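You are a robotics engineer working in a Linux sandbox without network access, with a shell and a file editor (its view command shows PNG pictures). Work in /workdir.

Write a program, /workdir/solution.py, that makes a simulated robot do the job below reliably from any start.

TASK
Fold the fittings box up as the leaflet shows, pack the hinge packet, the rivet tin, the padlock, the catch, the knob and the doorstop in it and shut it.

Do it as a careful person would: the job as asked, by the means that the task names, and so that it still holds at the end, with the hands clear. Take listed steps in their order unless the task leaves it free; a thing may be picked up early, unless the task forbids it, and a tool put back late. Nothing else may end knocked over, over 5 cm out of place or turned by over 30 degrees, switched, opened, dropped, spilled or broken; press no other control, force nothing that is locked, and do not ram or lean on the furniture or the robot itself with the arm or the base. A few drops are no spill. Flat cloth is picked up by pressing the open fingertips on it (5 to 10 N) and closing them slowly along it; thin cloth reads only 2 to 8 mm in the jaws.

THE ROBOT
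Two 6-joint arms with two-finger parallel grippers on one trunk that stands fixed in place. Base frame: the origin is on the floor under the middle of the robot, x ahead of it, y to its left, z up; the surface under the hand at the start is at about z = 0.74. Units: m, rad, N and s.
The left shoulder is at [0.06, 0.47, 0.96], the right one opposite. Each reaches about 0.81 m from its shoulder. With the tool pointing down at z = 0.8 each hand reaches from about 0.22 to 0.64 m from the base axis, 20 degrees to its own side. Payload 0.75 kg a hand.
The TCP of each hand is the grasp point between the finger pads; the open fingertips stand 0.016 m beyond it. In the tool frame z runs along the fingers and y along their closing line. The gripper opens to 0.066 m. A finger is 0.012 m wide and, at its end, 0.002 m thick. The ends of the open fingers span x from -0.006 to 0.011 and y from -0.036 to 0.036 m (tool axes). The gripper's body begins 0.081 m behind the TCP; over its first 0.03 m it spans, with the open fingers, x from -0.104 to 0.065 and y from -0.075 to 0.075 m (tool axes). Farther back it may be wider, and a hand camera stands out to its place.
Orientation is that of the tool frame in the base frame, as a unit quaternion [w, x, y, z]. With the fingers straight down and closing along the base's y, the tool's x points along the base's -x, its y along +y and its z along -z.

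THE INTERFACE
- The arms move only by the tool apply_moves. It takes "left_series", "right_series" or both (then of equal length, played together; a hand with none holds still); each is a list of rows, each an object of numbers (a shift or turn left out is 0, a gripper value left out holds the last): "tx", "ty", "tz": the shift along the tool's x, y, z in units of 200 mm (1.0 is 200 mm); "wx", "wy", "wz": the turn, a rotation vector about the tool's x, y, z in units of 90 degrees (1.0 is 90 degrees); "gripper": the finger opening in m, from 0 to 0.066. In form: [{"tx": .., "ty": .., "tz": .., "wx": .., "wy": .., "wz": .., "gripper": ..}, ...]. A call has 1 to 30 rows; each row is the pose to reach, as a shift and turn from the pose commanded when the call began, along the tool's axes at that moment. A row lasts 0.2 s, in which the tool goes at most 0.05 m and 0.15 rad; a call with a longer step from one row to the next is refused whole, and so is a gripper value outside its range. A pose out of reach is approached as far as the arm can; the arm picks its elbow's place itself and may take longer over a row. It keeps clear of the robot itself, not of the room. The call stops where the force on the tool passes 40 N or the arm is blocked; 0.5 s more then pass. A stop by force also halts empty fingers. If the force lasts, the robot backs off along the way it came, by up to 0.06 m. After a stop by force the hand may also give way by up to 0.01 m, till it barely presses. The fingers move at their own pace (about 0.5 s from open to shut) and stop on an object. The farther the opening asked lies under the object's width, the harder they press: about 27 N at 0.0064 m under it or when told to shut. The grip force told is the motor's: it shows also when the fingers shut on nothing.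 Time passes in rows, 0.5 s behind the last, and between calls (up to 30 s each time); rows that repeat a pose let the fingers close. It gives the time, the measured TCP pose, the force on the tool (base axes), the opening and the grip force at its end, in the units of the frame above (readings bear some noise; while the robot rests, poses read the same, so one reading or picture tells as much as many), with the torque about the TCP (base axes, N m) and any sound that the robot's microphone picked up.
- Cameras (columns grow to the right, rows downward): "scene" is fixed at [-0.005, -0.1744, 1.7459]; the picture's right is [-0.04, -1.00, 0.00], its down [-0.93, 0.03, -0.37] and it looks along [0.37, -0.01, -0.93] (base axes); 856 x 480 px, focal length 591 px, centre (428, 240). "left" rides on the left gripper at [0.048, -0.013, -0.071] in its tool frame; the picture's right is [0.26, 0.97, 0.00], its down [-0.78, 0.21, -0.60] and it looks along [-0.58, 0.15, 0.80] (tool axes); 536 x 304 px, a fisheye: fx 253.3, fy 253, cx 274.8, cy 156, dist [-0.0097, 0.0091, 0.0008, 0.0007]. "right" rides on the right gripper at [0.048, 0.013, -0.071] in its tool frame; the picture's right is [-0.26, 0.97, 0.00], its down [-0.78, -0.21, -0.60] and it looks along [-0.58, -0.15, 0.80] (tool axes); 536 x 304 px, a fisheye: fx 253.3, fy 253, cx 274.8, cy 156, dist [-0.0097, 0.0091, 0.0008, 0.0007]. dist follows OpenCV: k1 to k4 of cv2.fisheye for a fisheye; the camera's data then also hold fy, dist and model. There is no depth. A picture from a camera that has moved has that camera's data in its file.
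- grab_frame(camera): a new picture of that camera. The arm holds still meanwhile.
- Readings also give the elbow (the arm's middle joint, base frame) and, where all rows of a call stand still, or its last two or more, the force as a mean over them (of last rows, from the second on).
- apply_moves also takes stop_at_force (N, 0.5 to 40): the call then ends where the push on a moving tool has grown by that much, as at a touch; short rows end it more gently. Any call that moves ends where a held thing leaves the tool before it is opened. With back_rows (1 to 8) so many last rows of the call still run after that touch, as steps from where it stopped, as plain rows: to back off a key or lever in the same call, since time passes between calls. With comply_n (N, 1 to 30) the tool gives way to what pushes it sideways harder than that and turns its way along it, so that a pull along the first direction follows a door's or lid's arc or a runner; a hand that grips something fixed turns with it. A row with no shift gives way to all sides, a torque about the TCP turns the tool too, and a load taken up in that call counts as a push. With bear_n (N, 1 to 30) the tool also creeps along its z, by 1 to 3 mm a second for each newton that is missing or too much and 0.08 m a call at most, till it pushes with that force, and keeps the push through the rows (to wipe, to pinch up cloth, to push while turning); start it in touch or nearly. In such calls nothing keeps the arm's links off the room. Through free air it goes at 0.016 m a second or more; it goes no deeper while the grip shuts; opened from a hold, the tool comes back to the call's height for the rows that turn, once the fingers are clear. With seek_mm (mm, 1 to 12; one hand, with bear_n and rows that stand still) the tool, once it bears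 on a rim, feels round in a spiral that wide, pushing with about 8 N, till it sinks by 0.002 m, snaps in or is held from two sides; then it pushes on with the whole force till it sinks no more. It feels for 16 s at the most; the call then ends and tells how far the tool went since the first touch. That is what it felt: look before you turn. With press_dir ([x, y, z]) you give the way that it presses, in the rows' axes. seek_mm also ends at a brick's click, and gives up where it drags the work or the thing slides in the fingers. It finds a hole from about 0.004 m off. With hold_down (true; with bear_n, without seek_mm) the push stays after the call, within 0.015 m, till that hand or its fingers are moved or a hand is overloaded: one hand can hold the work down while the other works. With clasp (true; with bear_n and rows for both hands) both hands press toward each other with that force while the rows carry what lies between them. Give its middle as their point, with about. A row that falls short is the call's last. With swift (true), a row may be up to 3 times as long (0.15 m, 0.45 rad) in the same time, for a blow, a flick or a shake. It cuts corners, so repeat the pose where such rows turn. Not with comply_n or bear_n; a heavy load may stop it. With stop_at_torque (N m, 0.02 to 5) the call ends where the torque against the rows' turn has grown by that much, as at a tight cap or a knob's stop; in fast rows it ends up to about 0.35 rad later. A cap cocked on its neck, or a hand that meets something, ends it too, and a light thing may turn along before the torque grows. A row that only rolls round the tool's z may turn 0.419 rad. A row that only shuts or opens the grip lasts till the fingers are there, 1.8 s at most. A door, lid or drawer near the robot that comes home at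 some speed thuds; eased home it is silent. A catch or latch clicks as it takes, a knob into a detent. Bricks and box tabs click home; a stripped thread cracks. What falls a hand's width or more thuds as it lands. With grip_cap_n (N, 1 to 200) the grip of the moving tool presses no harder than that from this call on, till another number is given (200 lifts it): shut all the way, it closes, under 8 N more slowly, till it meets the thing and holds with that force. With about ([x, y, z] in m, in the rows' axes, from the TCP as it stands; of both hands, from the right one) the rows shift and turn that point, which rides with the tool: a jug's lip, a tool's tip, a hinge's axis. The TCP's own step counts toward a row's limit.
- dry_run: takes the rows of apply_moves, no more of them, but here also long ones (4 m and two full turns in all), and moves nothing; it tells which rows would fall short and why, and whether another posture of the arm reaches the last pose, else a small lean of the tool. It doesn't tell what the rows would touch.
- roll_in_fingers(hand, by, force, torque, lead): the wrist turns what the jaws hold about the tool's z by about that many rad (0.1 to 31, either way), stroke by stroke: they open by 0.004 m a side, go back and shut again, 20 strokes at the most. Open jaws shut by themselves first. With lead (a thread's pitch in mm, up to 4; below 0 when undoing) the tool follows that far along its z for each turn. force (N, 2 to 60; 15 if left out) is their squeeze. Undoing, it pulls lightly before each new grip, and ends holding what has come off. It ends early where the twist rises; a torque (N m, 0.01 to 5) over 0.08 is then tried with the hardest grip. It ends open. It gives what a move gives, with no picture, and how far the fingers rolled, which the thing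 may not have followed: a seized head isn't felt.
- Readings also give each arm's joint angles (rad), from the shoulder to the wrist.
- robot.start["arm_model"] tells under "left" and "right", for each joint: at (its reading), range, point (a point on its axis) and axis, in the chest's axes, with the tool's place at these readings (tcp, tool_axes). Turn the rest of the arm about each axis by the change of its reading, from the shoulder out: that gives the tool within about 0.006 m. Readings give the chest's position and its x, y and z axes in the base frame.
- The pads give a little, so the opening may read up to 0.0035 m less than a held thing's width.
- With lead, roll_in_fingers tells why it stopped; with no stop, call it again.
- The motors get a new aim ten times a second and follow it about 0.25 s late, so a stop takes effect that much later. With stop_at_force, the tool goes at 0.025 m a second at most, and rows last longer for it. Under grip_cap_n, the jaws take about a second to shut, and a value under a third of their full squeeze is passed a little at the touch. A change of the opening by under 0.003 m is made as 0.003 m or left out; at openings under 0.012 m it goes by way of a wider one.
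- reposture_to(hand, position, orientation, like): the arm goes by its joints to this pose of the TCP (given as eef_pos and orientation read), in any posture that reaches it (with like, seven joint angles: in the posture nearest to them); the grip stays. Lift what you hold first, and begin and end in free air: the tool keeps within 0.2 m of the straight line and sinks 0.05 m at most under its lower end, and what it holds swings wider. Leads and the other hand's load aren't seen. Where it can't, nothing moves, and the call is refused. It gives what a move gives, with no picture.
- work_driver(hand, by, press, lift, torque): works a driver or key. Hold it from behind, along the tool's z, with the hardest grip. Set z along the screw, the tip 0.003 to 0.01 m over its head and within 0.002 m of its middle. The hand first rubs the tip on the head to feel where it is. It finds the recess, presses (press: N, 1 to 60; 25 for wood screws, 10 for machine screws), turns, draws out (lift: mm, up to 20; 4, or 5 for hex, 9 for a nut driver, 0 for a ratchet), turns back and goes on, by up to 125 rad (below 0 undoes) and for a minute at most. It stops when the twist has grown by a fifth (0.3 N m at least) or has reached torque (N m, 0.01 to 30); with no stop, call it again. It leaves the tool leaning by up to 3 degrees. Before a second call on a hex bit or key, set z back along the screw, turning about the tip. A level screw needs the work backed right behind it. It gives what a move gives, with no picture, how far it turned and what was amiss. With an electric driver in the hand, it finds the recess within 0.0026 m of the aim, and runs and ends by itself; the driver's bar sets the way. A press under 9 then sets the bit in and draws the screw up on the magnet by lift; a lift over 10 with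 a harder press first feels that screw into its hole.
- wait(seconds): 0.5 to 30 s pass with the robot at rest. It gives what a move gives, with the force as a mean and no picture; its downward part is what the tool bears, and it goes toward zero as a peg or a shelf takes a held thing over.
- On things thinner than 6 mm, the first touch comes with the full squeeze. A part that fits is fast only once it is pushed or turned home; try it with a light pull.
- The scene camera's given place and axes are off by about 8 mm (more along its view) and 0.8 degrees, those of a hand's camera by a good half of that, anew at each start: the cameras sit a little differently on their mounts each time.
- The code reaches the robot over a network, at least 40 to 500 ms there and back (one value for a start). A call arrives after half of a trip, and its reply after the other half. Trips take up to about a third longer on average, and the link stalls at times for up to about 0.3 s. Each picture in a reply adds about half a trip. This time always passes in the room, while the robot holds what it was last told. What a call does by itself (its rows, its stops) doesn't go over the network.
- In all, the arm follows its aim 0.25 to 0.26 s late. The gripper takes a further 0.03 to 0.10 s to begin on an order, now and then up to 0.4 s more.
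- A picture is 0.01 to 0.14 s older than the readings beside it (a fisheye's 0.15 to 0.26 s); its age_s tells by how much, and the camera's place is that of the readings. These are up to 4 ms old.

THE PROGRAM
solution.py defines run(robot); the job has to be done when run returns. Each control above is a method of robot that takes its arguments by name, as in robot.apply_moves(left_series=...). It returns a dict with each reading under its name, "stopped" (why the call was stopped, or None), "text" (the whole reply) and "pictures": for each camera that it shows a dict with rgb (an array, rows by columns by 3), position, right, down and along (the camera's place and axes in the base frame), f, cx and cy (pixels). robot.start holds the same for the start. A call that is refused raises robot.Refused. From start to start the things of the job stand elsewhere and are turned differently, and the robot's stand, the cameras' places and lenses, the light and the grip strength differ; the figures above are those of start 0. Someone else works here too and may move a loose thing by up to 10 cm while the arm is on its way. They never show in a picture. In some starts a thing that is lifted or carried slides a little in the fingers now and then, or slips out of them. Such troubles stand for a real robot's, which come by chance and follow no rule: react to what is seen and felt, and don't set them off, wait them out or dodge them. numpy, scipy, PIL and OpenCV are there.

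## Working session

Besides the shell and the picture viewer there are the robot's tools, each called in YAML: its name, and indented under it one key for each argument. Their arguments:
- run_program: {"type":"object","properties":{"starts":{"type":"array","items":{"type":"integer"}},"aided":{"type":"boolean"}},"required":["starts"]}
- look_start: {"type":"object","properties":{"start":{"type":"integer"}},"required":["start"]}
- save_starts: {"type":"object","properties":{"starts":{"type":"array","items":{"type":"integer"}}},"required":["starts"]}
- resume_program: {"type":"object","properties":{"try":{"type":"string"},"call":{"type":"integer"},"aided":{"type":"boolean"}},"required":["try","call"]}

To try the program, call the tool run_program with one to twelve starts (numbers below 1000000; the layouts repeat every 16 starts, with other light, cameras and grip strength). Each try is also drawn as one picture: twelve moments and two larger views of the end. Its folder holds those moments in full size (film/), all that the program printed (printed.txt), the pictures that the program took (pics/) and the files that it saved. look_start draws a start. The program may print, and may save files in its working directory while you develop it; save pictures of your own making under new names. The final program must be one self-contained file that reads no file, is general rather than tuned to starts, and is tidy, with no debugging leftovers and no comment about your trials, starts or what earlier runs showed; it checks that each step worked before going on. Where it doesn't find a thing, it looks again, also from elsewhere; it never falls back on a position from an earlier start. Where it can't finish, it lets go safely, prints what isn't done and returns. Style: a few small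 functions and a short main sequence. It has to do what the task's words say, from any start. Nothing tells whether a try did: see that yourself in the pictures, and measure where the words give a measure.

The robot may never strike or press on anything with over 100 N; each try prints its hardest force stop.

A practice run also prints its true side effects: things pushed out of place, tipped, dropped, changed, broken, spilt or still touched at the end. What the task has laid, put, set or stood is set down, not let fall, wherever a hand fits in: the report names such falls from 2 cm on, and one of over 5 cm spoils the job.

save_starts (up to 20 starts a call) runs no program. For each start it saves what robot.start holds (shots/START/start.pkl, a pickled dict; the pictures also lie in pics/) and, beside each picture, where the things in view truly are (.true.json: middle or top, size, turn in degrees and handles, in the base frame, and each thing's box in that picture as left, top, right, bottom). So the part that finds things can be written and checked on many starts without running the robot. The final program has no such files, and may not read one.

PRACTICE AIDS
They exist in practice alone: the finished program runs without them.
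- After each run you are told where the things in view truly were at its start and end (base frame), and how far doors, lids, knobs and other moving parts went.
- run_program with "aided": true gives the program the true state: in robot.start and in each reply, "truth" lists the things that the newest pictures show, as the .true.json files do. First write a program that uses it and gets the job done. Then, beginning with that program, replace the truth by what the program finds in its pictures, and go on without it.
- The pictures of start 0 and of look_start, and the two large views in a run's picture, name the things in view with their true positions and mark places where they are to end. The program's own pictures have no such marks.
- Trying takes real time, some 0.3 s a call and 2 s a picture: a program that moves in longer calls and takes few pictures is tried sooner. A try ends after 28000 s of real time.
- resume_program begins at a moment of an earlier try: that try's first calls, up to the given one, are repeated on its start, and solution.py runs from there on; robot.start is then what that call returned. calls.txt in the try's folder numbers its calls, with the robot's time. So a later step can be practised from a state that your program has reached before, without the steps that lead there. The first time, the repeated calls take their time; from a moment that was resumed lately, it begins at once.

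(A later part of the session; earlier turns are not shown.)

```bash
cd /workdir; wc -l src/*.py; cat src/a_geom.py src/b_box.py src/c_view.py
```

```text
   70 src/a_geom.py
  147 src/b_box.py
  163 src/c_view.py
  168 src/d_arm.py
  211 src/e_find.py
  154 src/f_rig.py
  192 src/g_job.py
  154 src/h_carry.py
  316 src/i_fold.py
  211 src/j_lid.py
  143 src/k_main.py
 1929 total
"""Folds the fittings box, packs the six fittings in it and shuts it.

Lengths are in mm, forces in N and angles in degrees (joint angles in rad). The box's own frame has its origin on
the bench under the middle of its base, u toward the far side wall and v toward the front wall.
"""
import re
from collections import namedtuple
from itertools import cycle, product

import cv2
import numpy as np
from numpy.linalg import norm
from scipy.optimize import least_squares
from scipy.spatial import cKDTree
from scipy.spatial.transform import Rotation

BENCH = 740.0


class Failed(Exception):
    """A step could not be done."""


# ---------------------------------------------------------------- geometry

def vec(*values):
    return np.array(values, float)


UP = vec(0, 0, 1)


def unit(v):
    return v / (norm(v, axis=-1, keepdims=True) + 1e-12)


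def ramp(x, start, end):
    return np.clip((x - start) / (end - start), 0, 1)


def rotation(vector):
    return cv2.Rodrigues(np.asarray(vector, float))[0]


def rotation_vector(R):
    return Rotation.from_matrix(R).as_rotvec()


def about(axis, radians):
    R, j, k = np.eye(3), (axis + 1) % 3, (axis + 2) % 3
    R[j, j] = R[k, k] = np.cos(radians)
    R[k, j], R[j, k] = np.sin(radians), -np.sin(radians)
    return R


def yawed(degrees):
    return about(2, np.radians(degrees))


def tool(azimuth, lean):
    """Tool axes with the fingers leaning from straight down toward the azimuth and closing across it."""
    return yawed(azimuth) @ about(1, -np.radians(lean)) @ np.diag([-1., 1, -1])


def inside(polygon, points):
    x, y, a, b = points[:, :1], points[:, 1:2], polygon, np.roll(polygon, -1, 0)
    slope = (b[:, 0] - a[:, 0]) / (b[:, 1] - a[:, 1] + 1e-9)
    return (((a[:, 1] > y) != (b[:, 1] > y)) & (x < a[:, 0] + (y - a[:, 1]) * slope)).sum(1) % 2 == 1


# ---------------------------------------------------------------- the box

Panel = namedtuple('Panel', 'parent hinge axis outline')
SKIN = 1.5  # half the card's thickness; the hinges lie half way through it


def mirrored(points, su=1, sv=1):
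    return np.array(points, float)[::su * sv] * (su, sv)


def symmetric(*half):
    return np.vstack([half, mirrored(half, -1)])


def make_panels():
    """The blank's panels, each after its parent, with counter-clockwise outlines."""
    panels = {
        'base': Panel(None, (0, 0), (1, 0), symmetric((96.4, -74.1), (96.4, 74.1))),
        'front': Panel('base', (0, 74.1), (1, 0), symmetric((97.7, 74.1), (97.7, 125.2))),
        'top': Panel('front', (0, 125.2), (1, 0), symmetric((93.7, 125.2), (93.7, 131.9))),
        'inner': Panel('top', (0, 131.9), (1, 0),
                       symmetric((93.7, 131.9), (90.8, 180), (71, 180), (69, 183), (38, 183), (36, 180))),
        'back': Panel('base', (0, -74.1), (-1, 0), symmetric((96.3, -125), (96.3, -74.1))),
        'lid': Panel('back', (0, -125), (-1, 0), symmetric((92.3, -263.3), (92.3, -125))),
        'flap': Panel('lid', (0, -263.3), (-1, 0), symmetric((75.7, -306.1), (87.7, -263.3)))}
    side = [(96.4, -70.7), (147.8, -70.7), (147.8, 70.7), (96.4, 70.7)]
    ear = [(99.4, 70.7), (145.9, 70.7), (145.9, 110), (136, 129.7), (99.4, 129.7)]
    wing = [(92.3, -131), (92.3, -257), (135.5, -241), (135.5, -178), (121, -152.5), (112, -142.5), (101, -134)]
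    for s, name in ((1, 'far'), (-1, 'near')):
        panels[name + ' side'] = Panel('base', (96.4 * s, 0), (0, -s), mirrored(side, s))
        panels[name + ' front ear'] = Panel(name + ' side', (0, 70.7), (1, 0), mirrored(ear, s))
        panels[name + ' back ear'] = Panel(name + ' side', (0, -70.7), (-1, 0), mirrored(ear, s, -1))
        panels[name + ' wing'] = Panel('lid', (92.3 * s, 0), (0, -s), mirrored(wing, s))
    return panels


PANELS = make_panels()
INDEX = {name: i for i, name in enumerate(PANELS)}
SLOTS = [mirrored([(35, 65.2), (35, 69.7), (71, 69.7), (71, 65.2)], s) for s in (1, -1)]


def sample_borders(step=4):
    """Points on the panels' borders: place, direction, panel, and the hinge there (0 at a cut edge)."""
    rows = []
    for i, outline in [*enumerate(p.outline for p in PANELS.values()), *((0, slot) for slot in SLOTS)]:
        for a, b in zip(outline, np.roll(outline, -1, 0)):
            n, t = int(norm(b - a) / step), unit(b - a)
            points = a + np.outer((np.arange(n) + 0.5) / max(n, 1), b - a)
            hinge = np.zeros(n)
            for k, other in enumerate(PANELS.values()):
                hinge[inside(other.outline, points + 0.3 * vec(t[1], -t[0])) & (k != i)] = max(i, k)
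            rows += [(*p, 0, *t, 0, i, h) for p, h in zip(points, hinge) if n > 1]
    rows = np.array(rows)
    return rows[:, :3], rows[:, 3:6], rows[:, 6].astype(int), rows[:, 7].astype(int)


BORDER, BORDER_DIR, BORDER_PANEL, BORDER_HINGE = sample_borders()
RIM, OUTLINE, FLUTES = range(3)  # edges in a picture: a face ends, the card ends, or its cut edge is in view
GRID = vec(*product(range(-145, 150, 10), range(-303, 190, 10), [0]))
FACE_PANEL, FACE = zip(*((i, point) for i, p in enumerate(PANELS.values()) for point in GRID[inside(p.outline, GRID)]))


def hinges_of(scan):
    """The hinges that a scan names. Those that move together share one key."""
    return [str(name) for key in scan for name in np.atleast_1d(key)]


class Box:
    """Where the box lies, and how far each of its hinges is bent."""

    def __init__(self, x, y, yaw=0, angles=None):
        self.place, self.angles = vec(x, y, yaw), dict(angles or {})

    @property
    def axes(self):
        return yawed(self.place[2])

    def point(self, p):
        return vec(*self.place[:2], BENCH) + np.asarray(p, float) @ self.axes.T

    def local(self, p):
        return (p - vec(*self.place[:2], BENCH)) @ self.axes

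    def angle(self, name):
        return self.angles.get(name, 0) if isinstance(name, str) else [*map(self.angle, name)]

    def bent(self, angles):
        return Box(*self.place, {**self.angles, **angles})

    def variants(self, scan):
        """The box at each combination of the angles to try for some hinges."""
        options = [[*angles] or [self.angle(key)] for key, angles in scan.items()]
        return [self.bent(dict(zip(hinges_of(scan), np.hstack([[], *angles])))) for angles in product(*options)]

    def frames(self):
        """Each panel's axes and origin in the box's frame."""
        R, t = [np.eye(3)], [UP * SKIN]
        for name, panel in list(PANELS.items())[1:]:
            turn = rotation(vec(*panel.axis, 0) * np.radians(self.angle(name)))
            hinge, k = vec(*panel.hinge, 0), INDEX[panel.parent]
            R.append(R[k] @ turn)
            t.append(t[k] + R[k] @ (hinge - turn @ hinge))
        return np.array(R), np.array(t)

    def on(self, panel, p, angles):
        """Where a point of the flat blank gets to with its panel at these angles, and that panel's axes."""
        R, t = self.bent(angles).frames()
        return R[INDEX[panel]] @ vec(*p) + t[INDEX[panel]], R[INDEX[panel]]

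    def carry(self, panels, points):
        R, t = self.frames()
        return self.point(np.einsum('nij,nj->ni', R[panels], points) + t[panels])

    def faces(self):
        return self.carry([*FACE_PANEL], vec(*FACE))

    def surface(self):
        return np.vstack([self.carry(BORDER_PANEL, BORDER), self.faces()])

    def edges(self, eye):
        """The border points that an eye sees: their numbers, their places on the panels, and their kinds."""
        R, t = self.frames()
        eye = self.local(eye)
        eyes = np.einsum('kji,kj->ki', R, eye - t)
        sight = unit(eyes[BORDER_PANEL] - BORDER)
        outward = np.cross(BORDER_DIR, UP)
        away = unit(np.cross(BORDER_DIR, sight)) * np.sign(sight[:, 2:])
        sharp = np.abs([90] + [self.angle(name) for name in list(PANELS)[1:]])[BORDER_HINGE] > 35
        facing = (outward * sight).sum(1) * (BORDER_HINGE == 0) * (R[BORDER_PANEL, 2, 2] < 0.97)
        width = facing / norm(eyes[BORDER_PANEL] - BORDER, axis=1) * 2 * SKIN
        found = []
        for kind, shown, face, probe in ((RIM, sharp & (abs(sight[:, 2]) > 0.12), np.sign(sight[:, 2]), -outward),
                                         (OUTLINE, sharp, np.sign(away[:, 2]), away),
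                                         (FLUTES, width > 0.009, 0 * width, outward)):
            ids = np.flatnonzero(shown)
            places, panel = BORDER[ids] + np.outer(face[ids] * SKIN, UP), BORDER_PANEL[ids]
            probes = np.einsum('nij,nj->ni', R[panel], places + probe[ids]) + t[panel]
            clear = np.ones(len(ids), bool)
            for k, other in enumerate(PANELS.values()):
                p, level = (probes - t[k]) @ R[k], SKIN * np.sign(eyes[k, 2])
                behind = (p[:, 2] - level) * np.sign(level) < -0.5
                hits = p + (eyes[k] - p) * ((level - p[:, 2]) / (eyes[k, 2] - p[:, 2] + 1e-9))[:, None]
                backdrop = (kind == OUTLINE) & (abs(p[:, 2]) < abs(eyes[k, 2]))
                test = np.flatnonzero(clear & (panel != k) & (behind | backdrop))
                clear[test[inside(other.outline, hits[test])]] = False
            found.append((ids[clear], places[clear], np.full(clear.sum(), kind)))
        return [np.concatenate(part) for part in zip(*found)]
# ---------------------------------------------------------------- pictures

FINGER = vec((7, -0.5, 18), (7, 4, 18), (12, -0.5, -60), (13, 27, -30), (16, 44, -45), (16, 46, -75))


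class View:
    """A picture, the camera that took it, and which of its pixels the robot doesn't hide."""

    def __init__(self, picture):
        u, _, v = np.linalg.svd(vec(picture['right'], picture['down'], picture['along']).T)
        self.position, self.axes = self.told = 1000 * vec(*picture['position']), u @ v
        self.focal = vec(picture['f'], picture.get('fy', picture['f']))
        self.centre = vec(picture['cx'], picture['cy']) - 0.5
        self.fisheye, self.doubt = picture.get('dist'), (0.7, 0.004)  # doubt: of the camera's place and axes
        self.rgb = np.asarray(picture['rgb'], np.float32)
        red, green, blue = cv2.split(cv2.GaussianBlur(self.rgb, (0, 0), 0.7))
        self.bright = np.log(0.55 * red + 0.45 * green + 12)
        self.tan = np.log((red + green + 16) / (2 * blue + 16))
        self.colour = cv2.merge([self.bright, self.tan, np.log((red + 8) / (green + 8))])
        self.free = np.ones(red.shape, np.uint8)
        if self.fisheye is not None:
            rows, columns = np.indices(red.shape)
            self.free[np.hypot(columns - self.centre[0], rows - self.centre[1]) > 1.04 * self.focal[0]] = 0

    def adjust(self, error):
        self.position, self.axes = self.position + error[:3], self.axes @ rotation(error[3:])

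    def stretch(self, angle):
        return 1 + sum(k * angle ** (2 * i + 2) for i, k in enumerate(self.fisheye))

    def pixels(self, points, error=np.zeros(6)):
        p = (points - self.position - error[:3]) @ self.axes @ rotation(error[3:])
        if self.fisheye is None:
            return p[..., :2] / np.maximum(p[..., 2:], 1) * self.focal + self.centre
        angle = np.arctan2(norm(p[..., :2], axis=-1, keepdims=True), p[..., 2:])
        return unit(p[..., :2]) * angle * self.stretch(angle) * self.focal + self.centre

    def rays(self, pixels):
        m = (np.asarray(pixels, float) - self.centre) / self.focal
        radius = norm(m, axis=-1, keepdims=True)
        angle = np.arctan(radius) if self.fisheye is None else radius / self.stretch(radius / self.stretch(radius))
        return np.concatenate([unit(m) * np.sin(angle), np.cos(angle)], -1) @ self.axes.T

    def on_level(self, pixels, z):
        rays = self.rays(pixels)
        return self.position + rays * (z - self.position[2]) / np.minimum(rays[..., 2:], -1e-3)

    @staticmethod
    def sample(image, pixels, mode=cv2.INTER_LINEAR):
        grid = pixels.astype(np.float32).reshape(len(pixels), -1, 2)
        return cv2.remap(image, grid, None, mode).reshape(pixels.shape[:-1] + image.shape[2:])

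    def shows(self, pixels):
        return self.sample(self.free, pixels, cv2.INTER_NEAREST) > 0

    def hull(self, points):
        return cv2.convexHull(np.clip(self.pixels(points), -3000, 3000).round().astype(np.int32))

    def hide(self, points):
        cv2.fillConvexPoly(self.free, self.hull(points), 0)

    def hide_fingers(self, position, axes, width):
        for side in (1, -1):
            corners = (np.vstack([FINGER, FINGER * (-1, 1, 1)]) + (0, width / 2, 0)) * (1, side, 1)
            self.hide(position + np.vstack([corners, *((corners + c) / 2 for c in corners)]) @ axes.T)

    def hide_balls(self, balls):
        ring = vec(*((np.cos(a), np.sin(a)) for a in np.arange(0, 6.2, 0.5)))
        for *centre, radius in balls:
            sight = unit(centre - self.position)
            if sight @ self.axes[:, 2] > 0.3:
                across = unit(np.cross(sight, self.axes[:, 0]))
                self.hide(centre + 1.15 * radius * ring @ vec(across, np.cross(sight, across)))

    def strays(self, points, error):
        """How many of some points that should show card are less tan than most of them are."""
        pixels = self.pixels(points, error)
        tan = self.sample(self.tan, pixels)[self.shows(pixels)]
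        return ramp(np.median(tan) - tan, 0.05, 0.12).sum() if len(tan) else 0

    def steps(self, pixels, normals, tangents, reach, kinds, level):
        """Offsets and strengths of what looks like each point's kind of edge, across that edge."""
        offsets = np.arange(-reach - 2, reach + 2.01, 0.5)
        grid = pixels[:, None] + normals[:, None] * offsets[:, None]
        seen = self.shows(grid)

        def fall(image):
            v = sum(self.sample(image, grid + unit(tangents)[:, None] * d) for d in (-1.2, 0, 1.2)) / 3
            return (v[:, 2:-6] + v[:, 3:-5] - v[:, 5:-3] - v[:, 6:-2]) / 2
        light, fluted = fall(self.bright), kinds == FLUTES
        s = np.where(kinds[:, None] == OUTLINE, 2 * fall(self.tan), np.where(level[:, None], light, 0.7 * abs(light)))
        if fluted.any():
            rows = vec(*(self.sample(self.bright, grid[fluted] + tangents[fluted, None] * d) for d in range(-6, 7, 2)))
            ripple = abs(rows[:-2] - 2 * rows[1:-1] + rows[2:])
            s[fluted] = cv2.GaussianBlur(np.median(ripple, 0), (15, 1), 3)[:, 4:-4] - 0.03
        seen = seen[:, :-8] & seen[:, 8:]
        a, b, c = s[:, :-2], s[:, 1:-1], s[:, 2:]
        peak = (b >= a) & (b > c) & (b > 0.035) & seen[:, :-2] & seen[:, 2:]
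        where = offsets[5:-5] + 0.25 * (a - c) / np.minimum(a - 2 * b + c, -1e-6)
        return np.where(peak, where, 0), np.where(peak, np.minimum(b / 0.2, 1), 0)


Fit = namedtuple('Fit', 'box cameras spread score share')


def fit_box(box, views, shift=4, hinges=None, scales=(6, 4, 2.5, 1.5, 1)):
    """Fits the box's place, some of its hinges and the cameras' errors to the edges in the pictures.

    shift and hinges tell how unsure each is; scales are the pixel distances over which edges attract.
    """
    hinges = hinges or {}
    own = 3 + len(hinges)
    sigma = np.r_[shift, shift, shift / 3, list(hinges.values()), np.repeat([view.doubt for view in views], 3)]

    def state(x):
        x = x * sigma
        bent = {name: box.angle(name) + change for name, change in zip(hinges, x[3:])}
        return Box(*box.place + x[:3], {**box.angles, **bent}), x[own:].reshape(-1, 6)

    def measure(k, view, x, scale):
        now, errors = state(x)
        ids, places, kinds = now.edges(view.position + errors[k, :3])
        keep = view.shows(view.pixels(now.carry(BORDER_PANEL[ids], places), errors[k]))
        ids, places, kinds = ids[keep], places[keep], kinds[keep]
        if not len(ids):
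            return np.zeros((0, len(x))), *np.zeros((2, 0, 4 * int(2 * scale + 2) - 1)), np.zeros(0)

        def project(x, nudge=0):
            moved, errors = state(x)
            return view.pixels(moved.carry(BORDER_PANEL[ids], places + nudge), errors[k])
        pixels = project(x)
        along = project(x, 0.1 * BORDER_DIR[ids]) - pixels
        normals = unit(along[:, ::-1] * (1, -1))
        normals *= np.sign(((project(x, 0.1 * np.cross(BORDER_DIR[ids], UP)) - pixels) * normals).sum(1))[:, None]
        slopes = np.zeros((len(ids), len(x)))
        for j in [*range(own), *range(own + 6 * k, own + 6 * k + 6)]:
            slopes[:, j] = ((project(x + 1e-3 * np.eye(len(x))[j]) - pixels) * normals).sum(1) * 1e3
        level = (now.frames()[0][BORDER_PANEL[ids], 2, 2] > 0.97) & (BORDER_HINGE[ids] == 0)
        weights = np.minimum(norm(along, axis=1) * 13, 1) * vec(1, 0.5, 1.5)[kinds]
        return slopes, *view.steps(pixels, normals, 10 * along, int(2 * scale + 2), kinds, level), weights

    x = np.zeros(len(sigma))
    for scale in scales:
        slopes, offsets, strengths, weights = map(np.concatenate, zip(*(
            measure(k, view, x, scale) for k, view in enumerate(views))))
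        change = np.zeros(len(x))
        for _ in range(5):
            pull = strengths ** 2 * np.exp(-0.5 * ((offsets - (slopes @ change)[:, None]) / scale) ** 2)
            total = pull.sum(1)
            match = total / (total + 0.25)
            trust = match * weights / (2 * scale ** 2)
            information = slopes.T @ (slopes * trust[:, None]) + np.eye(len(x))
            change = np.linalg.solve(information, slopes.T @ (trust * (pull * offsets).sum(1) / (total + 1e-9)) - x)
        x = x + change
    spread = np.linalg.inv(information) * np.outer(sigma, sigma)
    box, errors = state(x)
    stray = sum(view.strays(box.faces(), error) for view, error in zip(views, errors))
    score = (match - 0.15) @ weights - x @ x / 2 - 0.8 * stray
    return Fit(box, errors, spread, score, match @ weights / (weights.sum() + 5))


def best(fits):
    return max(fits, key=lambda fit: fit.score)
```

```bash
cd /workdir; cat src/d_arm.py src/e_find.py
```

```text
# ---------------------------------------------------------------- the arms

OPEN = 66.0
TIP = vec(3.5, 0, 17.5)  # the middle of the fingertips in the tool's frame
UPPER_ARM, FOREARM, HAND, KINK = 305.94, 300.0, 199.7, 0.1974
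FLANGE = vec((0, 0, 1), (0, 1, 0), (-1, 0, 0))
LIMITS = vec((-3.054, 3.054), (-1.815, 1.221), (0.035, 3.106), (-3.054, 3.054), (-1.832, 2.199), (-3.054, 3.054))
FRICTION = vec(3, 14, 8, 4, 4, 4) / 1000  # rad by which each joint lags behind its command
STIFFNESS = vec(73, 230, 250, 15, 37, 12) * 1000  # N mm per rad
LEVERS = vec(450, 450, 400, 150, 220, 90)  # mm that the hand sweeps per rad
SAG = vec(0, 34, 21, 0, 0, 0) / 1e6  # rad per mm of lever
FINGER_BALLS = vec((0, 1, 12, 7), (0, 4, 0, 9), (0, 8, -17, 14), (0, 12, -50, 26))
HAND_BALLS = vec((0, -55, -95, 26), (0, -20, -95, 28), (0, 20, -95, 28), (0, 55, -95, 26), (-78, 0, -100, 34),
                 (-45, 0, -105, 28), (50, 0, -80, 24), (0, 0, -135, 38), (0, 0, -170, 35))


class Goal(namedtuple('Goal', 'tip axes width push', defaults=(OPEN, np.zeros(3)))):
    """Where the fingertips are to be, how wide, and with what force they are to push there."""

    def shifted(self, by):
        return Goal(self.tip + by, self.axes, self.width)

    def raised(self, by):
        return self.shifted(UP * by)

    def backed(self, by):
        return self.shifted(-self.axes[:, 2] * by)

    def eased(self):
        return self.raised(0)

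    def opened(self, width):
        return self._replace(width=width)

    def pushing(self, force):
        return self._replace(push=self.push + force)


def at(box, p, axes, width=OPEN, finger=0, push=(0, 0, 0)):
    """The goal, given in the box's frame, that puts the lowest edge of the tips, or of one finger's, at a point."""
    axes = box.axes @ axes
    corner = vec(-4.5 * np.clip(8 * axes[2, 0], -1, 1), finger * width / 2, 0)
    return Goal(box.point(p) - axes @ corner, axes, width, box.axes @ vec(*push))


class Arm:
    """One arm: its kinematics, its calibration, and the commands that make up for its soft joints."""

    def __init__(self, name, start):
        self.name, self.side = name, 1 if name == 'left' else -1
        self.mirror, self.shoulder = np.diag([1., -self.side, 1]), vec(60, 470 * self.side, 960)
        self.offsets, self.sense = np.zeros((2, 6))
        self.cargo, self.holding = np.zeros((0, 4)), None
        self.read(start)
        self.rest()
        self.command, self.park = self.told, self.aside(1000 * vec(*start['pictures']['scene']['position']))

    def aside(self, eye):
        """A pose out of the way, swung outward as far as it takes to let an eye see the bench."""
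        rays = unit(vec(*product(range(250, 660, 20), range(-560, 561, 20), [BENCH])) - eye)

        def hidden(goal):
            balls = self.balls(self.solve(goal)[0], whole=True)
            return (norm(np.cross(rays[:, None], balls[:, :3] - eye), axis=2) < 1.15 * balls[:, 3]).any(1).mean()

        poses = [Goal(self.shoulder + yawed(heading * self.side) @ (reach, 0, 20), tool((heading - 50) * self.side, 5))
                 for heading, reach in ((30, 280), (70, 250), (90, 280), (110, 330), (130, 380))]
        return poses[np.argmin([hidden(pose) + 0.015 * k for k, pose in enumerate(poses)])]

    def read(self, reply):
        self.reading = vec(*reply[self.name + '_joint angles'])[[0, 1, 3, 4, 5, 6]]
        w, x, y, z = reply[self.name + '_orientation']
        self.width = float(np.clip(1000 * reply[self.name + '_grip_width'], 0, OPEN))
        self.told = 1000 * vec(*reply[self.name + '_eef_pos']), Rotation.from_quat([x, y, z, w]).as_matrix(), self.width
        self.joints = self.reading + self.offsets
        self.position, self.axes = self.correct(*self.told[:2], self.reading, self.offsets, np.zeros(6))
        self.tip = self.position + self.axes @ TIP

    def rest(self):
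        """Makes the measured pose the goal."""
        self.goal, self.target = Goal(self.tip, self.axes, self.width), self.joints
        self.load, self.bias = np.zeros((2, 6))
        self.steady = False  # whether the commands keep to the same side of the joints' friction

    def rebase(self):
        """Makes the measured pose the goal but keeps up the push, so that no error of place adds to it."""
        self.goal, self.bias = Goal(self.tip, self.axes, *self.goal[2:]), np.zeros(6)
        return self.goal

    def correct(self, position, axes, reading, offsets, mount):
        """The true pose of something on the hand, from the pose told and the errors of the joints and of its mount."""
        (p0, R0), (p1, R1) = self.forward(reading)[:2], self.forward(reading + offsets)[:2]
        return p1 + R1 @ (R0.T @ (position - p0) + mount[:3]), R1 @ R0.T @ axes @ rotation(mount[3:])

    def forward(self, q):
        """The tool's position and axes, and a point on each joint's axis and that axis."""
        turned = about(2, q[0])
        elbow = turned @ about(1, q[1] + KINK)[:, 2] * UPPER_ARM
        forearm = turned @ about(1, q[1] + q[2] - np.pi / 2)
        wrist, rolled = elbow + forearm[:, 0] * FOREARM, forearm @ about(0, q[3])
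        axes = rolled @ about(1, q[4]) @ about(0, q[5]) @ FLANGE
        points = self.shoulder + vec(0 * elbow, 0 * elbow, elbow, wrist, wrist, wrist) @ self.mirror
        turns = vec(UP, turned[:, 1], turned[:, 1], forearm[:, 0], rolled[:, 1], axes[:, 2]) @ self.mirror * -self.side
        axes = self.mirror @ axes @ self.mirror
        return points[3] + axes[:, 2] * HAND, axes, points, turns

    def solve(self, goal):
        """The joint angles for a goal, and by how many mm it could be missed and still be reached with ease."""
        wrist = self.mirror @ (goal.tip - goal.axes @ (TIP + UP * HAND) - self.shoulder)
        spare = UPPER_ARM + FOREARM - 2 - norm(wrist)
        span = norm(wrist) + min(spare, 0)
        heading = np.arctan2(wrist[1], wrist[0])
        pitch = np.arctan2(norm(wrist[:2]), wrist[2]) - KINK
        pitch -= np.arccos((UPPER_ARM ** 2 + span ** 2 - FOREARM ** 2) / (2 * UPPER_ARM * span))
        bend = np.pi + KINK - np.arccos((UPPER_ARM ** 2 + FOREARM ** 2 - span ** 2) / (2 * UPPER_ARM * FOREARM))
        L = (about(2, heading) @ about(1, pitch + bend - np.pi / 2)).T @ self.mirror @ goal.axes @ self.mirror @ FLANGE.T
        q = vec(heading, pitch, bend, np.arctan2(L[1, 0], -L[2, 0]), np.arccos(np.clip(L[0, 0], -1, 1)),
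                np.arctan2(L[0, 1], L[0, 2]))
        read = q - self.offsets
        return q, min(spare, 300 * min((read - LIMITS[:, 0]).min() - 0.03, (LIMITS[:, 1] - read).min() - 0.03,
                                       read[4] - 0.15, 2.4 - abs(read[3])))

    def ease(self, *goals):
        return min(self.solve(goal)[1] for goal in goals)

    def row(self, q, width, push=np.zeros(3)):
        """The pose to command so that the joints come to q, and push, against their sag and friction."""
        q = self.target + (q - self.target + np.pi) % (2 * np.pi) - np.pi
        position, axes, points, turns = self.forward(q)
        lever = np.cross(turns, position + axes @ TIP - points)
        load = lever @ push / STIFFNESS
        if not self.steady:
            self.sense = np.clip(self.sense + (q - self.target + load - self.load) / 0.003, -1, 1)
        self.target, self.load = q, load
        sag = -np.cross(turns, position - points)[:, 2] * SAG
        command = q - self.offsets - sag + FRICTION * self.sense + self.bias + load
        return *self.forward(np.clip(command, *(LIMITS + (0.015, -0.015)).T))[:2], width

    def series(self, rows):
        """Rows as the robot takes them: relative to the pose last commanded."""
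        origin, turn, _ = self.command
        return [dict(zip(('tx', 'ty', 'tz', 'wx', 'wy', 'wz', 'gripper'), map(float, (
            *(position - origin) @ turn / 200, *rotation_vector(turn.T @ axes) * 2 / np.pi,
            np.clip(width, 0, OPEN) / 1000)))) for position, axes, width in rows]

    def balls(self, q=None, width=None, whole=False):
        """Balls (x, y, z, radius) that fill the hand, what it holds and the forearm, or the whole arm."""
        position, axes, points, _ = self.forward(self.joints if q is None else q)
        finger = FINGER_BALLS + (0, (self.width if width is None else width) / 2, 0, 0)
        hand = np.vstack([finger, finger * (1, -1, 1, 1), HAND_BALLS, self.cargo])
        hand[:, :3] = position + hand[:, :3] @ axes.T
        links = [(*points[3] + (points[2] - points[3]) * t, 40) for t in (0, 0.2, 0.4, 0.6)]
        if whole:
            links += [(*points[2] + (end - points[2]) * t, 62) for end in points[[0, 3]] for t in (0, 0.2, 0.4)]
            links += [(*points[0] + (points[2] - points[0]) * t, 75) for t in (0, 0.2, 0.4)]
        return np.vstack([hand, links])


def gap(balls, others):
    return (norm(balls[:, None, :3] - others[:, :3], axis=2) - balls[:, None, 3] - others[:, 3]).min()


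def headroom(balls):
    """How far balls are from the bench and from the robot's trunk."""
    trunk = np.hypot(np.maximum(balls[:, 0] - 180, 0), np.maximum(balls[:, 2] - 870, 0))
    return np.minimum(trunk, balls[:, 2] - BENCH) - balls[:, 3]


# ---------------------------------------------------------------- finding things

CELL = 2.5
MAP = np.stack(np.meshgrid(np.arange(130, 800, CELL), np.arange(-720, 720, CELL), BENCH, indexing='ij'), -1)[:, :, 0]
Fitting = namedtuple('Fitting', 'shape width grip turns spot')


def block(length, width, low, high):
    return vec(*product((-length / 2, length / 2), (-width / 2, width / 2), (low, high)))


def disc(diameter, *heights):
    return vec(*((diameter / 2 * np.cos(a), diameter / 2 * np.sin(a), z) for a in np.arange(16) * np.pi / 8
                 for z in heights))


SHACKLE, RIDGE = block(24, 24, 5, 11) + (27, 0, 0), block(46, 18, 3, 16)
# Each fitting's corners, its width and what the jaws read across it, the turn after which it looks the same again
# (0 if round), and its spot in the box.
FITTINGS = {
    'hinge packet': Fitting(block(79, 25, 0, 20), 25, 24, 180, (-52, -20)),
    'rivet tin': Fitting(disc(39, 0, 20), 39, 38, 0, (52, -33)),
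    'padlock': Fitting(block(30, 34, 0, 16), 34, 33, 360, (-2, -25)),
    'catch': Fitting(np.vstack([block(46, 28, 0, 3), RIDGE]), 28, 18, 180, (52, 22)),
    'knob': Fitting(np.vstack([disc(20, 0), disc(30, 15, 21), disc(22, 24)]), 30, 26, 0, (-52, 41)),
    'doorstop': Fitting(np.vstack([disc(34, 0), disc(29, 22)]), 34, 29, 0, (-2, 37))}


def placed(shape, place):
    """A shape's points when it stands at (x, y, z, yaw)."""
    return shape @ yawed(place[3]).T + place[:3]


def grown(mask, by):
    return cv2.distanceTransform(np.uint8(~mask), cv2.DIST_L2, 5) <= by / CELL


def footprint(name):
    """Points that fill a fitting."""
    shape = np.vstack([FITTINGS[name].shape] + [SHACKLE] * (name == 'padlock'))
    return np.vstack([shape * t + corner * (1 - t) for corner in shape[::1 + len(shape) // 9] for t in (0.15, 0.3, 0.5, 1)])


def cell(points):
    return np.round((points[:, :2] - MAP[0, 0, :2]) / CELL).astype(int)


def cells(points):
    """The map's cells that points lie over."""
    mask, (i, j) = np.zeros(MAP.shape[:2], bool), cell(points).T
    keep = (i >= 0) & (i < mask.shape[0]) & (j >= 0) & (j < mask.shape[1])
    mask[i[keep], j[keep]] = True
    return mask


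def covered(view, points):
    """The map's cells that a surface, given by its points, hides in a view."""
    return ~grown(~grown(cells(view.on_level(view.pixels(points), BENCH)), 9), 9)


def search_box(view, box, hinges):
    """Finds the box anywhere on the bench, by its card being brighter and more tan than what surrounds it."""
    pixels = view.pixels(MAP)
    card, seen = view.sample(view.bright + 3 * np.minimum(view.tan, 0.7), pixels), view.shows(pixels)
    card = np.where(seen, np.clip(card - np.median(card[seen]), -0.5, 0.9), 0.2).astype(np.float32)
    guesses = []
    for yaw in box.place[2] + np.arange(-60, 60, 4) if box.angle('front') else range(-180, 180, 4):
        trial = Box(450, 0, yaw, box.angles)
        shape = covered(view, trial.surface())
        rim = grown(shape, 25) & ~shape
        left, top, width, height = cv2.boundingRect(np.uint8(rim))
        pattern = np.float32(shape / shape.sum() - rim / rim.sum())[top:top + height, left:left + width]
        match = cv2.matchTemplate(cv2.copyMakeBorder(card, 40, 40, 40, 40, cv2.BORDER_CONSTANT), pattern, cv2.TM_CCORR)
        _, score, _, (column, row) = cv2.minMaxLoc(match)
        trial.place[:2] += (vec(row - top, column - left) - 40) * CELL
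        guesses.append((score, trial))
    guesses = [guess for _, guess in sorted(guesses, key=lambda g: -g[0])[:6]]
    return best(fit_box(guess, [view], 12, hinges, (8, 5, 3, 1.5, 1)) for guess in guesses)


def tints(colour):
    """How much each pixel looks like each fitting, from its colour against the bench's."""
    light, yellow, red = np.moveaxis(colour + np.float32((0, 0.22, 0.13)), -1, 0)
    grey = ramp(np.hypot(yellow, 1.5 * red), 0.23, 0.11)
    return {'hinge packet': ramp(yellow, -0.08, -0.2),
            'rivet tin': ramp(red, -0.03, -0.11) * ramp(abs(yellow - 0.07), 0.22, 0.14),
            'padlock': ramp(yellow - 2.6 * red, 0.15, 0.35) * ramp(yellow + 0.6 * light, 0.38, 0.52),
            'catch': grey * ramp(light, 0.05, 0.25),
            'knob': ramp(red, 0.5, 0.75),
            'doorstop': grey * ramp(light, -0.1, -0.25),
            'steel': grey}


def locate(view, name, place):
    """Fits a fitting's shape to a picture near a place. Gives the place and how well it fits, up to 1."""
    fitting = FITTINGS[name]
    ring = view.pixels(placed(np.vstack([disc(size, 0) for size in (60, 80, 100, 120)]), place))
    if view.shows(ring).sum() < 10:
        return place, 0
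    colours = view.sample(view.colour, ring)[view.shows(ring)]
    woody = colours[:, 2] >= np.percentile(colours[:, 2], 30)
    left, top, width, height = cv2.boundingRect(np.int32(np.clip(ring, 0, vec(*view.free.shape[::-1]) - 1)))
    window = np.s_[top:top + height, left:left + width]
    tint, seen = tints(view.colour[window] - np.median(colours[woody], 0)), view.free[window] > 0
    own = np.maximum(tint[name], tint['catch'] * 0.8) if name in ('hinge packet', 'rivet tin') else tint[name]

    def area(shape, place):
        return cv2.fillConvexPoly(np.zeros(seen.shape, np.uint8), view.hull(placed(shape, place)) - (left, top), 1) > 0

    def shaded(place):
        return area(RIDGE, place) & ~area(RIDGE[1::2], place) if name == 'catch' else ~seen

    def overlap(place):
        body, dim = area(fitting.shape, place) & seen, shaded(place)
        total = (own - 0.45)[body & ~dim].sum() + 0.25 * own[body & dim].sum()
        return total + (tint['steel'][area(SHACKLE, place) & seen].sum() if name == 'padlock' else 0)

    for step in (8, 8, 4, 4, 2, 2, 1, 1, 0.5):
        place = max((place + vec(x, y, 0, 0) * step for x, y in product((0, -1, 1), repeat=2)), key=overlap)
        turns = range(0, fitting.turns, 15) if step > 2 else vec(0, -2, 2) * step
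        if fitting.turns:
            place = max((place + vec(0, 0, 0, turn) for turn in turns), key=overlap)
    whole = area(fitting.shape, place)
    body, rim = whole & seen, area(fitting.shape + 9 * unit(fitting.shape * (1, 1, 0)), place) & ~whole & seen
    if body.sum() < 0.5 * cv2.contourArea(view.hull(placed(fitting.shape, place))) or not rim.any():
        return place, 0
    body &= ~shaded(place)
    return place, min(own[body].mean(), 2.5 * tint[name][body].mean()) - 1.5 * max(own[rim].mean() - 0.1, 0)


def opened(mask, by):
    """A mask without its parts that are narrower than twice some length."""
    return grown(~grown(~mask, by), by)


def around(image):
    """The mean of a map between 25 and 50 mm from each cell."""
    outer, inner = (cv2.blur(np.float32(image), (size, size)) for size in (41, 21))
    return (41 ** 2 * outer - 21 ** 2 * inner) / (41 ** 2 - 21 ** 2)


def find_boards(white):
    """Points on each leaflet's board and stand. A board leans back by 30 degrees from its lower edge."""
    sheets = np.uint8(grown(~grown(~grown(white, 3), 7), 11))
    for outline in cv2.findContours(sheets, cv2.RETR_EXTERNAL, cv2.CHAIN_APPROX_NONE)[0]:
        if cv2.contourArea(outline) * CELL ** 2 < 8000:
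            continue
        corners = MAP[tuple(cv2.approxPolyDP(cv2.convexHull(outline), 2, True)[:, 0, ::-1].T)]
        edges = [(a, b) for a, b in zip(corners, np.roll(corners, -1, 0)) if abs(unit(b - a)[1]) > 0.9]
        a, b = min(edges, key=lambda edge: (edge[0] + edge[1])[0] - norm(edge[1] - edge[0]) / 2, default=corners[:2])
        a, b = sorted((a, b), key=lambda end: abs(end[1]))
        along = unit(b - a)
        back = np.cross(along, UP) * np.sign(along[1])
        foot = np.linspace(a - 5 * along, a + (max(norm(b - a), 418) + 5) * along, 54)
        yield from (foot + back * d + UP * 1.73 * d for d in range(0, 155, 4))
        yield from (foot[[0, -1]] + back * d + UP * z for d in range(0, 200, 8) for z in range(0, int(1.7 * d), 8))


class Room:
    """The bench as a picture shows it: where it is bare, the leaflets' boards and the clutter of other things."""

    def __init__(self, view, box):
        pixels, card = view.pixels(MAP), covered(view, box.surface())
        colour, seen = view.sample(view.colour, pixels), view.shows(pixels)
        self.view, self.wood = view, np.median(colour[grown(card, 60) & ~grown(card, 12) & seen], 0)
        light, yellow, red = cv2.split(cv2.GaussianBlur(colour, (0, 0), 1.2) - self.wood)
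        white = seen & (light > 0.1) & (np.hypot(yellow + 0.2, 2 * red + 0.24) < 0.12)
        self.boards = np.vstack([MAP[-1, -1], *find_boards(white)])
        self.hidden = ~seen | covered(view, self.boards)
        plain = (np.hypot(*np.gradient(light)) < 0.045) & (np.hypot(yellow, 2 * red) < 0.13)
        _, patches, sizes, _ = cv2.connectedComponentsWithStats(np.uint8(opened(plain & ~self.hidden & ~card, 12)))
        self.bare = (patches > 0) & (sizes[patches, cv2.CC_STAT_AREA] * CELL ** 2 > 8000)
        outline = cv2.convexHull(np.argwhere(self.bare)[:, ::-1])
        self.bench = cv2.fillConvexPoly(np.zeros(seen.shape, np.uint8), outline, 1) > 0
        self.clutter = opened(~(plain | grown(card | self.hidden, 10) | grown(~self.bench, 8)), 4)

    def solids(self, places):
        """Points on the boards and on all clutter but the fittings at these places."""
        fittings = [covered(self.view, placed(footprint(name), place)) for name, place in places.items()]
        others = opened(self.clutter & ~grown(np.any([self.clutter & False, *fittings], 0), 12), 5)
        feet = MAP[::3, ::3][others[::3, ::3]]
        points = np.vstack([feet + UP * z for z in (8, 22, 36, 50)] + [self.boards[:1]])
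        behind = self.view.on_level(self.view.pixels(points), BENCH)
        return np.vstack([self.boards, points[View.sample(np.uint8(others), cell(behind)[:, ::-1]) > 0]])

    def crop(self, view, but):
        """Hides all that a view shows beside the bench, but for a thing given by its points."""
        points = view.on_level(np.indices(view.free.shape[::-1]).T.reshape(-1, 2), BENCH)
        spots = np.clip(cell(points)[:, ::-1], -9, 9999).reshape(*view.free.shape, 2)
        bench = view.sample(np.uint8(grown(self.bench, 8)), spots, cv2.INTER_NEAREST)
        view.free &= cv2.dilate(cv2.fillConvexPoly(bench, view.hull(but), 1), np.ones((15, 15)))
        return view

    def find(self, name, view):
        """Searches a view of the bench for a fitting. Gives its place and how well it fits."""
        pixels = view.pixels(MAP + UP * 15)
        colour, hidden = view.sample(view.colour, pixels), ~view.shows(pixels) | covered(view, self.boards)
        colour -= self.wood if view is self.view else np.median(colour[self.bare & ~hidden], 0)
        colour[..., 0] -= cv2.medianBlur(np.uint8(np.clip(colour[..., 0] * 80 + 128, 0, 255)), 41) / 80 - 1.6
        tint = tints(colour)[name] * ~hidden
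        crowd = around(np.maximum(self.clutter, 0.5 * (~self.bench | self.hidden)))
        hope = (cv2.GaussianBlur(tint, (0, 0), 4) - around(tint)) * (1 - crowd) * grown(self.bench, 25)
        found = [(None, 0)]
        for _ in range(4):
            peak = np.unravel_index(hope.argmax(), hope.shape)
            if hope[peak] > 0.1:
                place, score = locate(view, name, vec(*MAP[peak], 0))
                found.append((place, score * (1 - crowd[peak])))
            hope[grown(cells(MAP[peak][None]), 35)] = 0
        dbg(found=found[1:])
        return max(found, key=lambda pair: pair[1])
```

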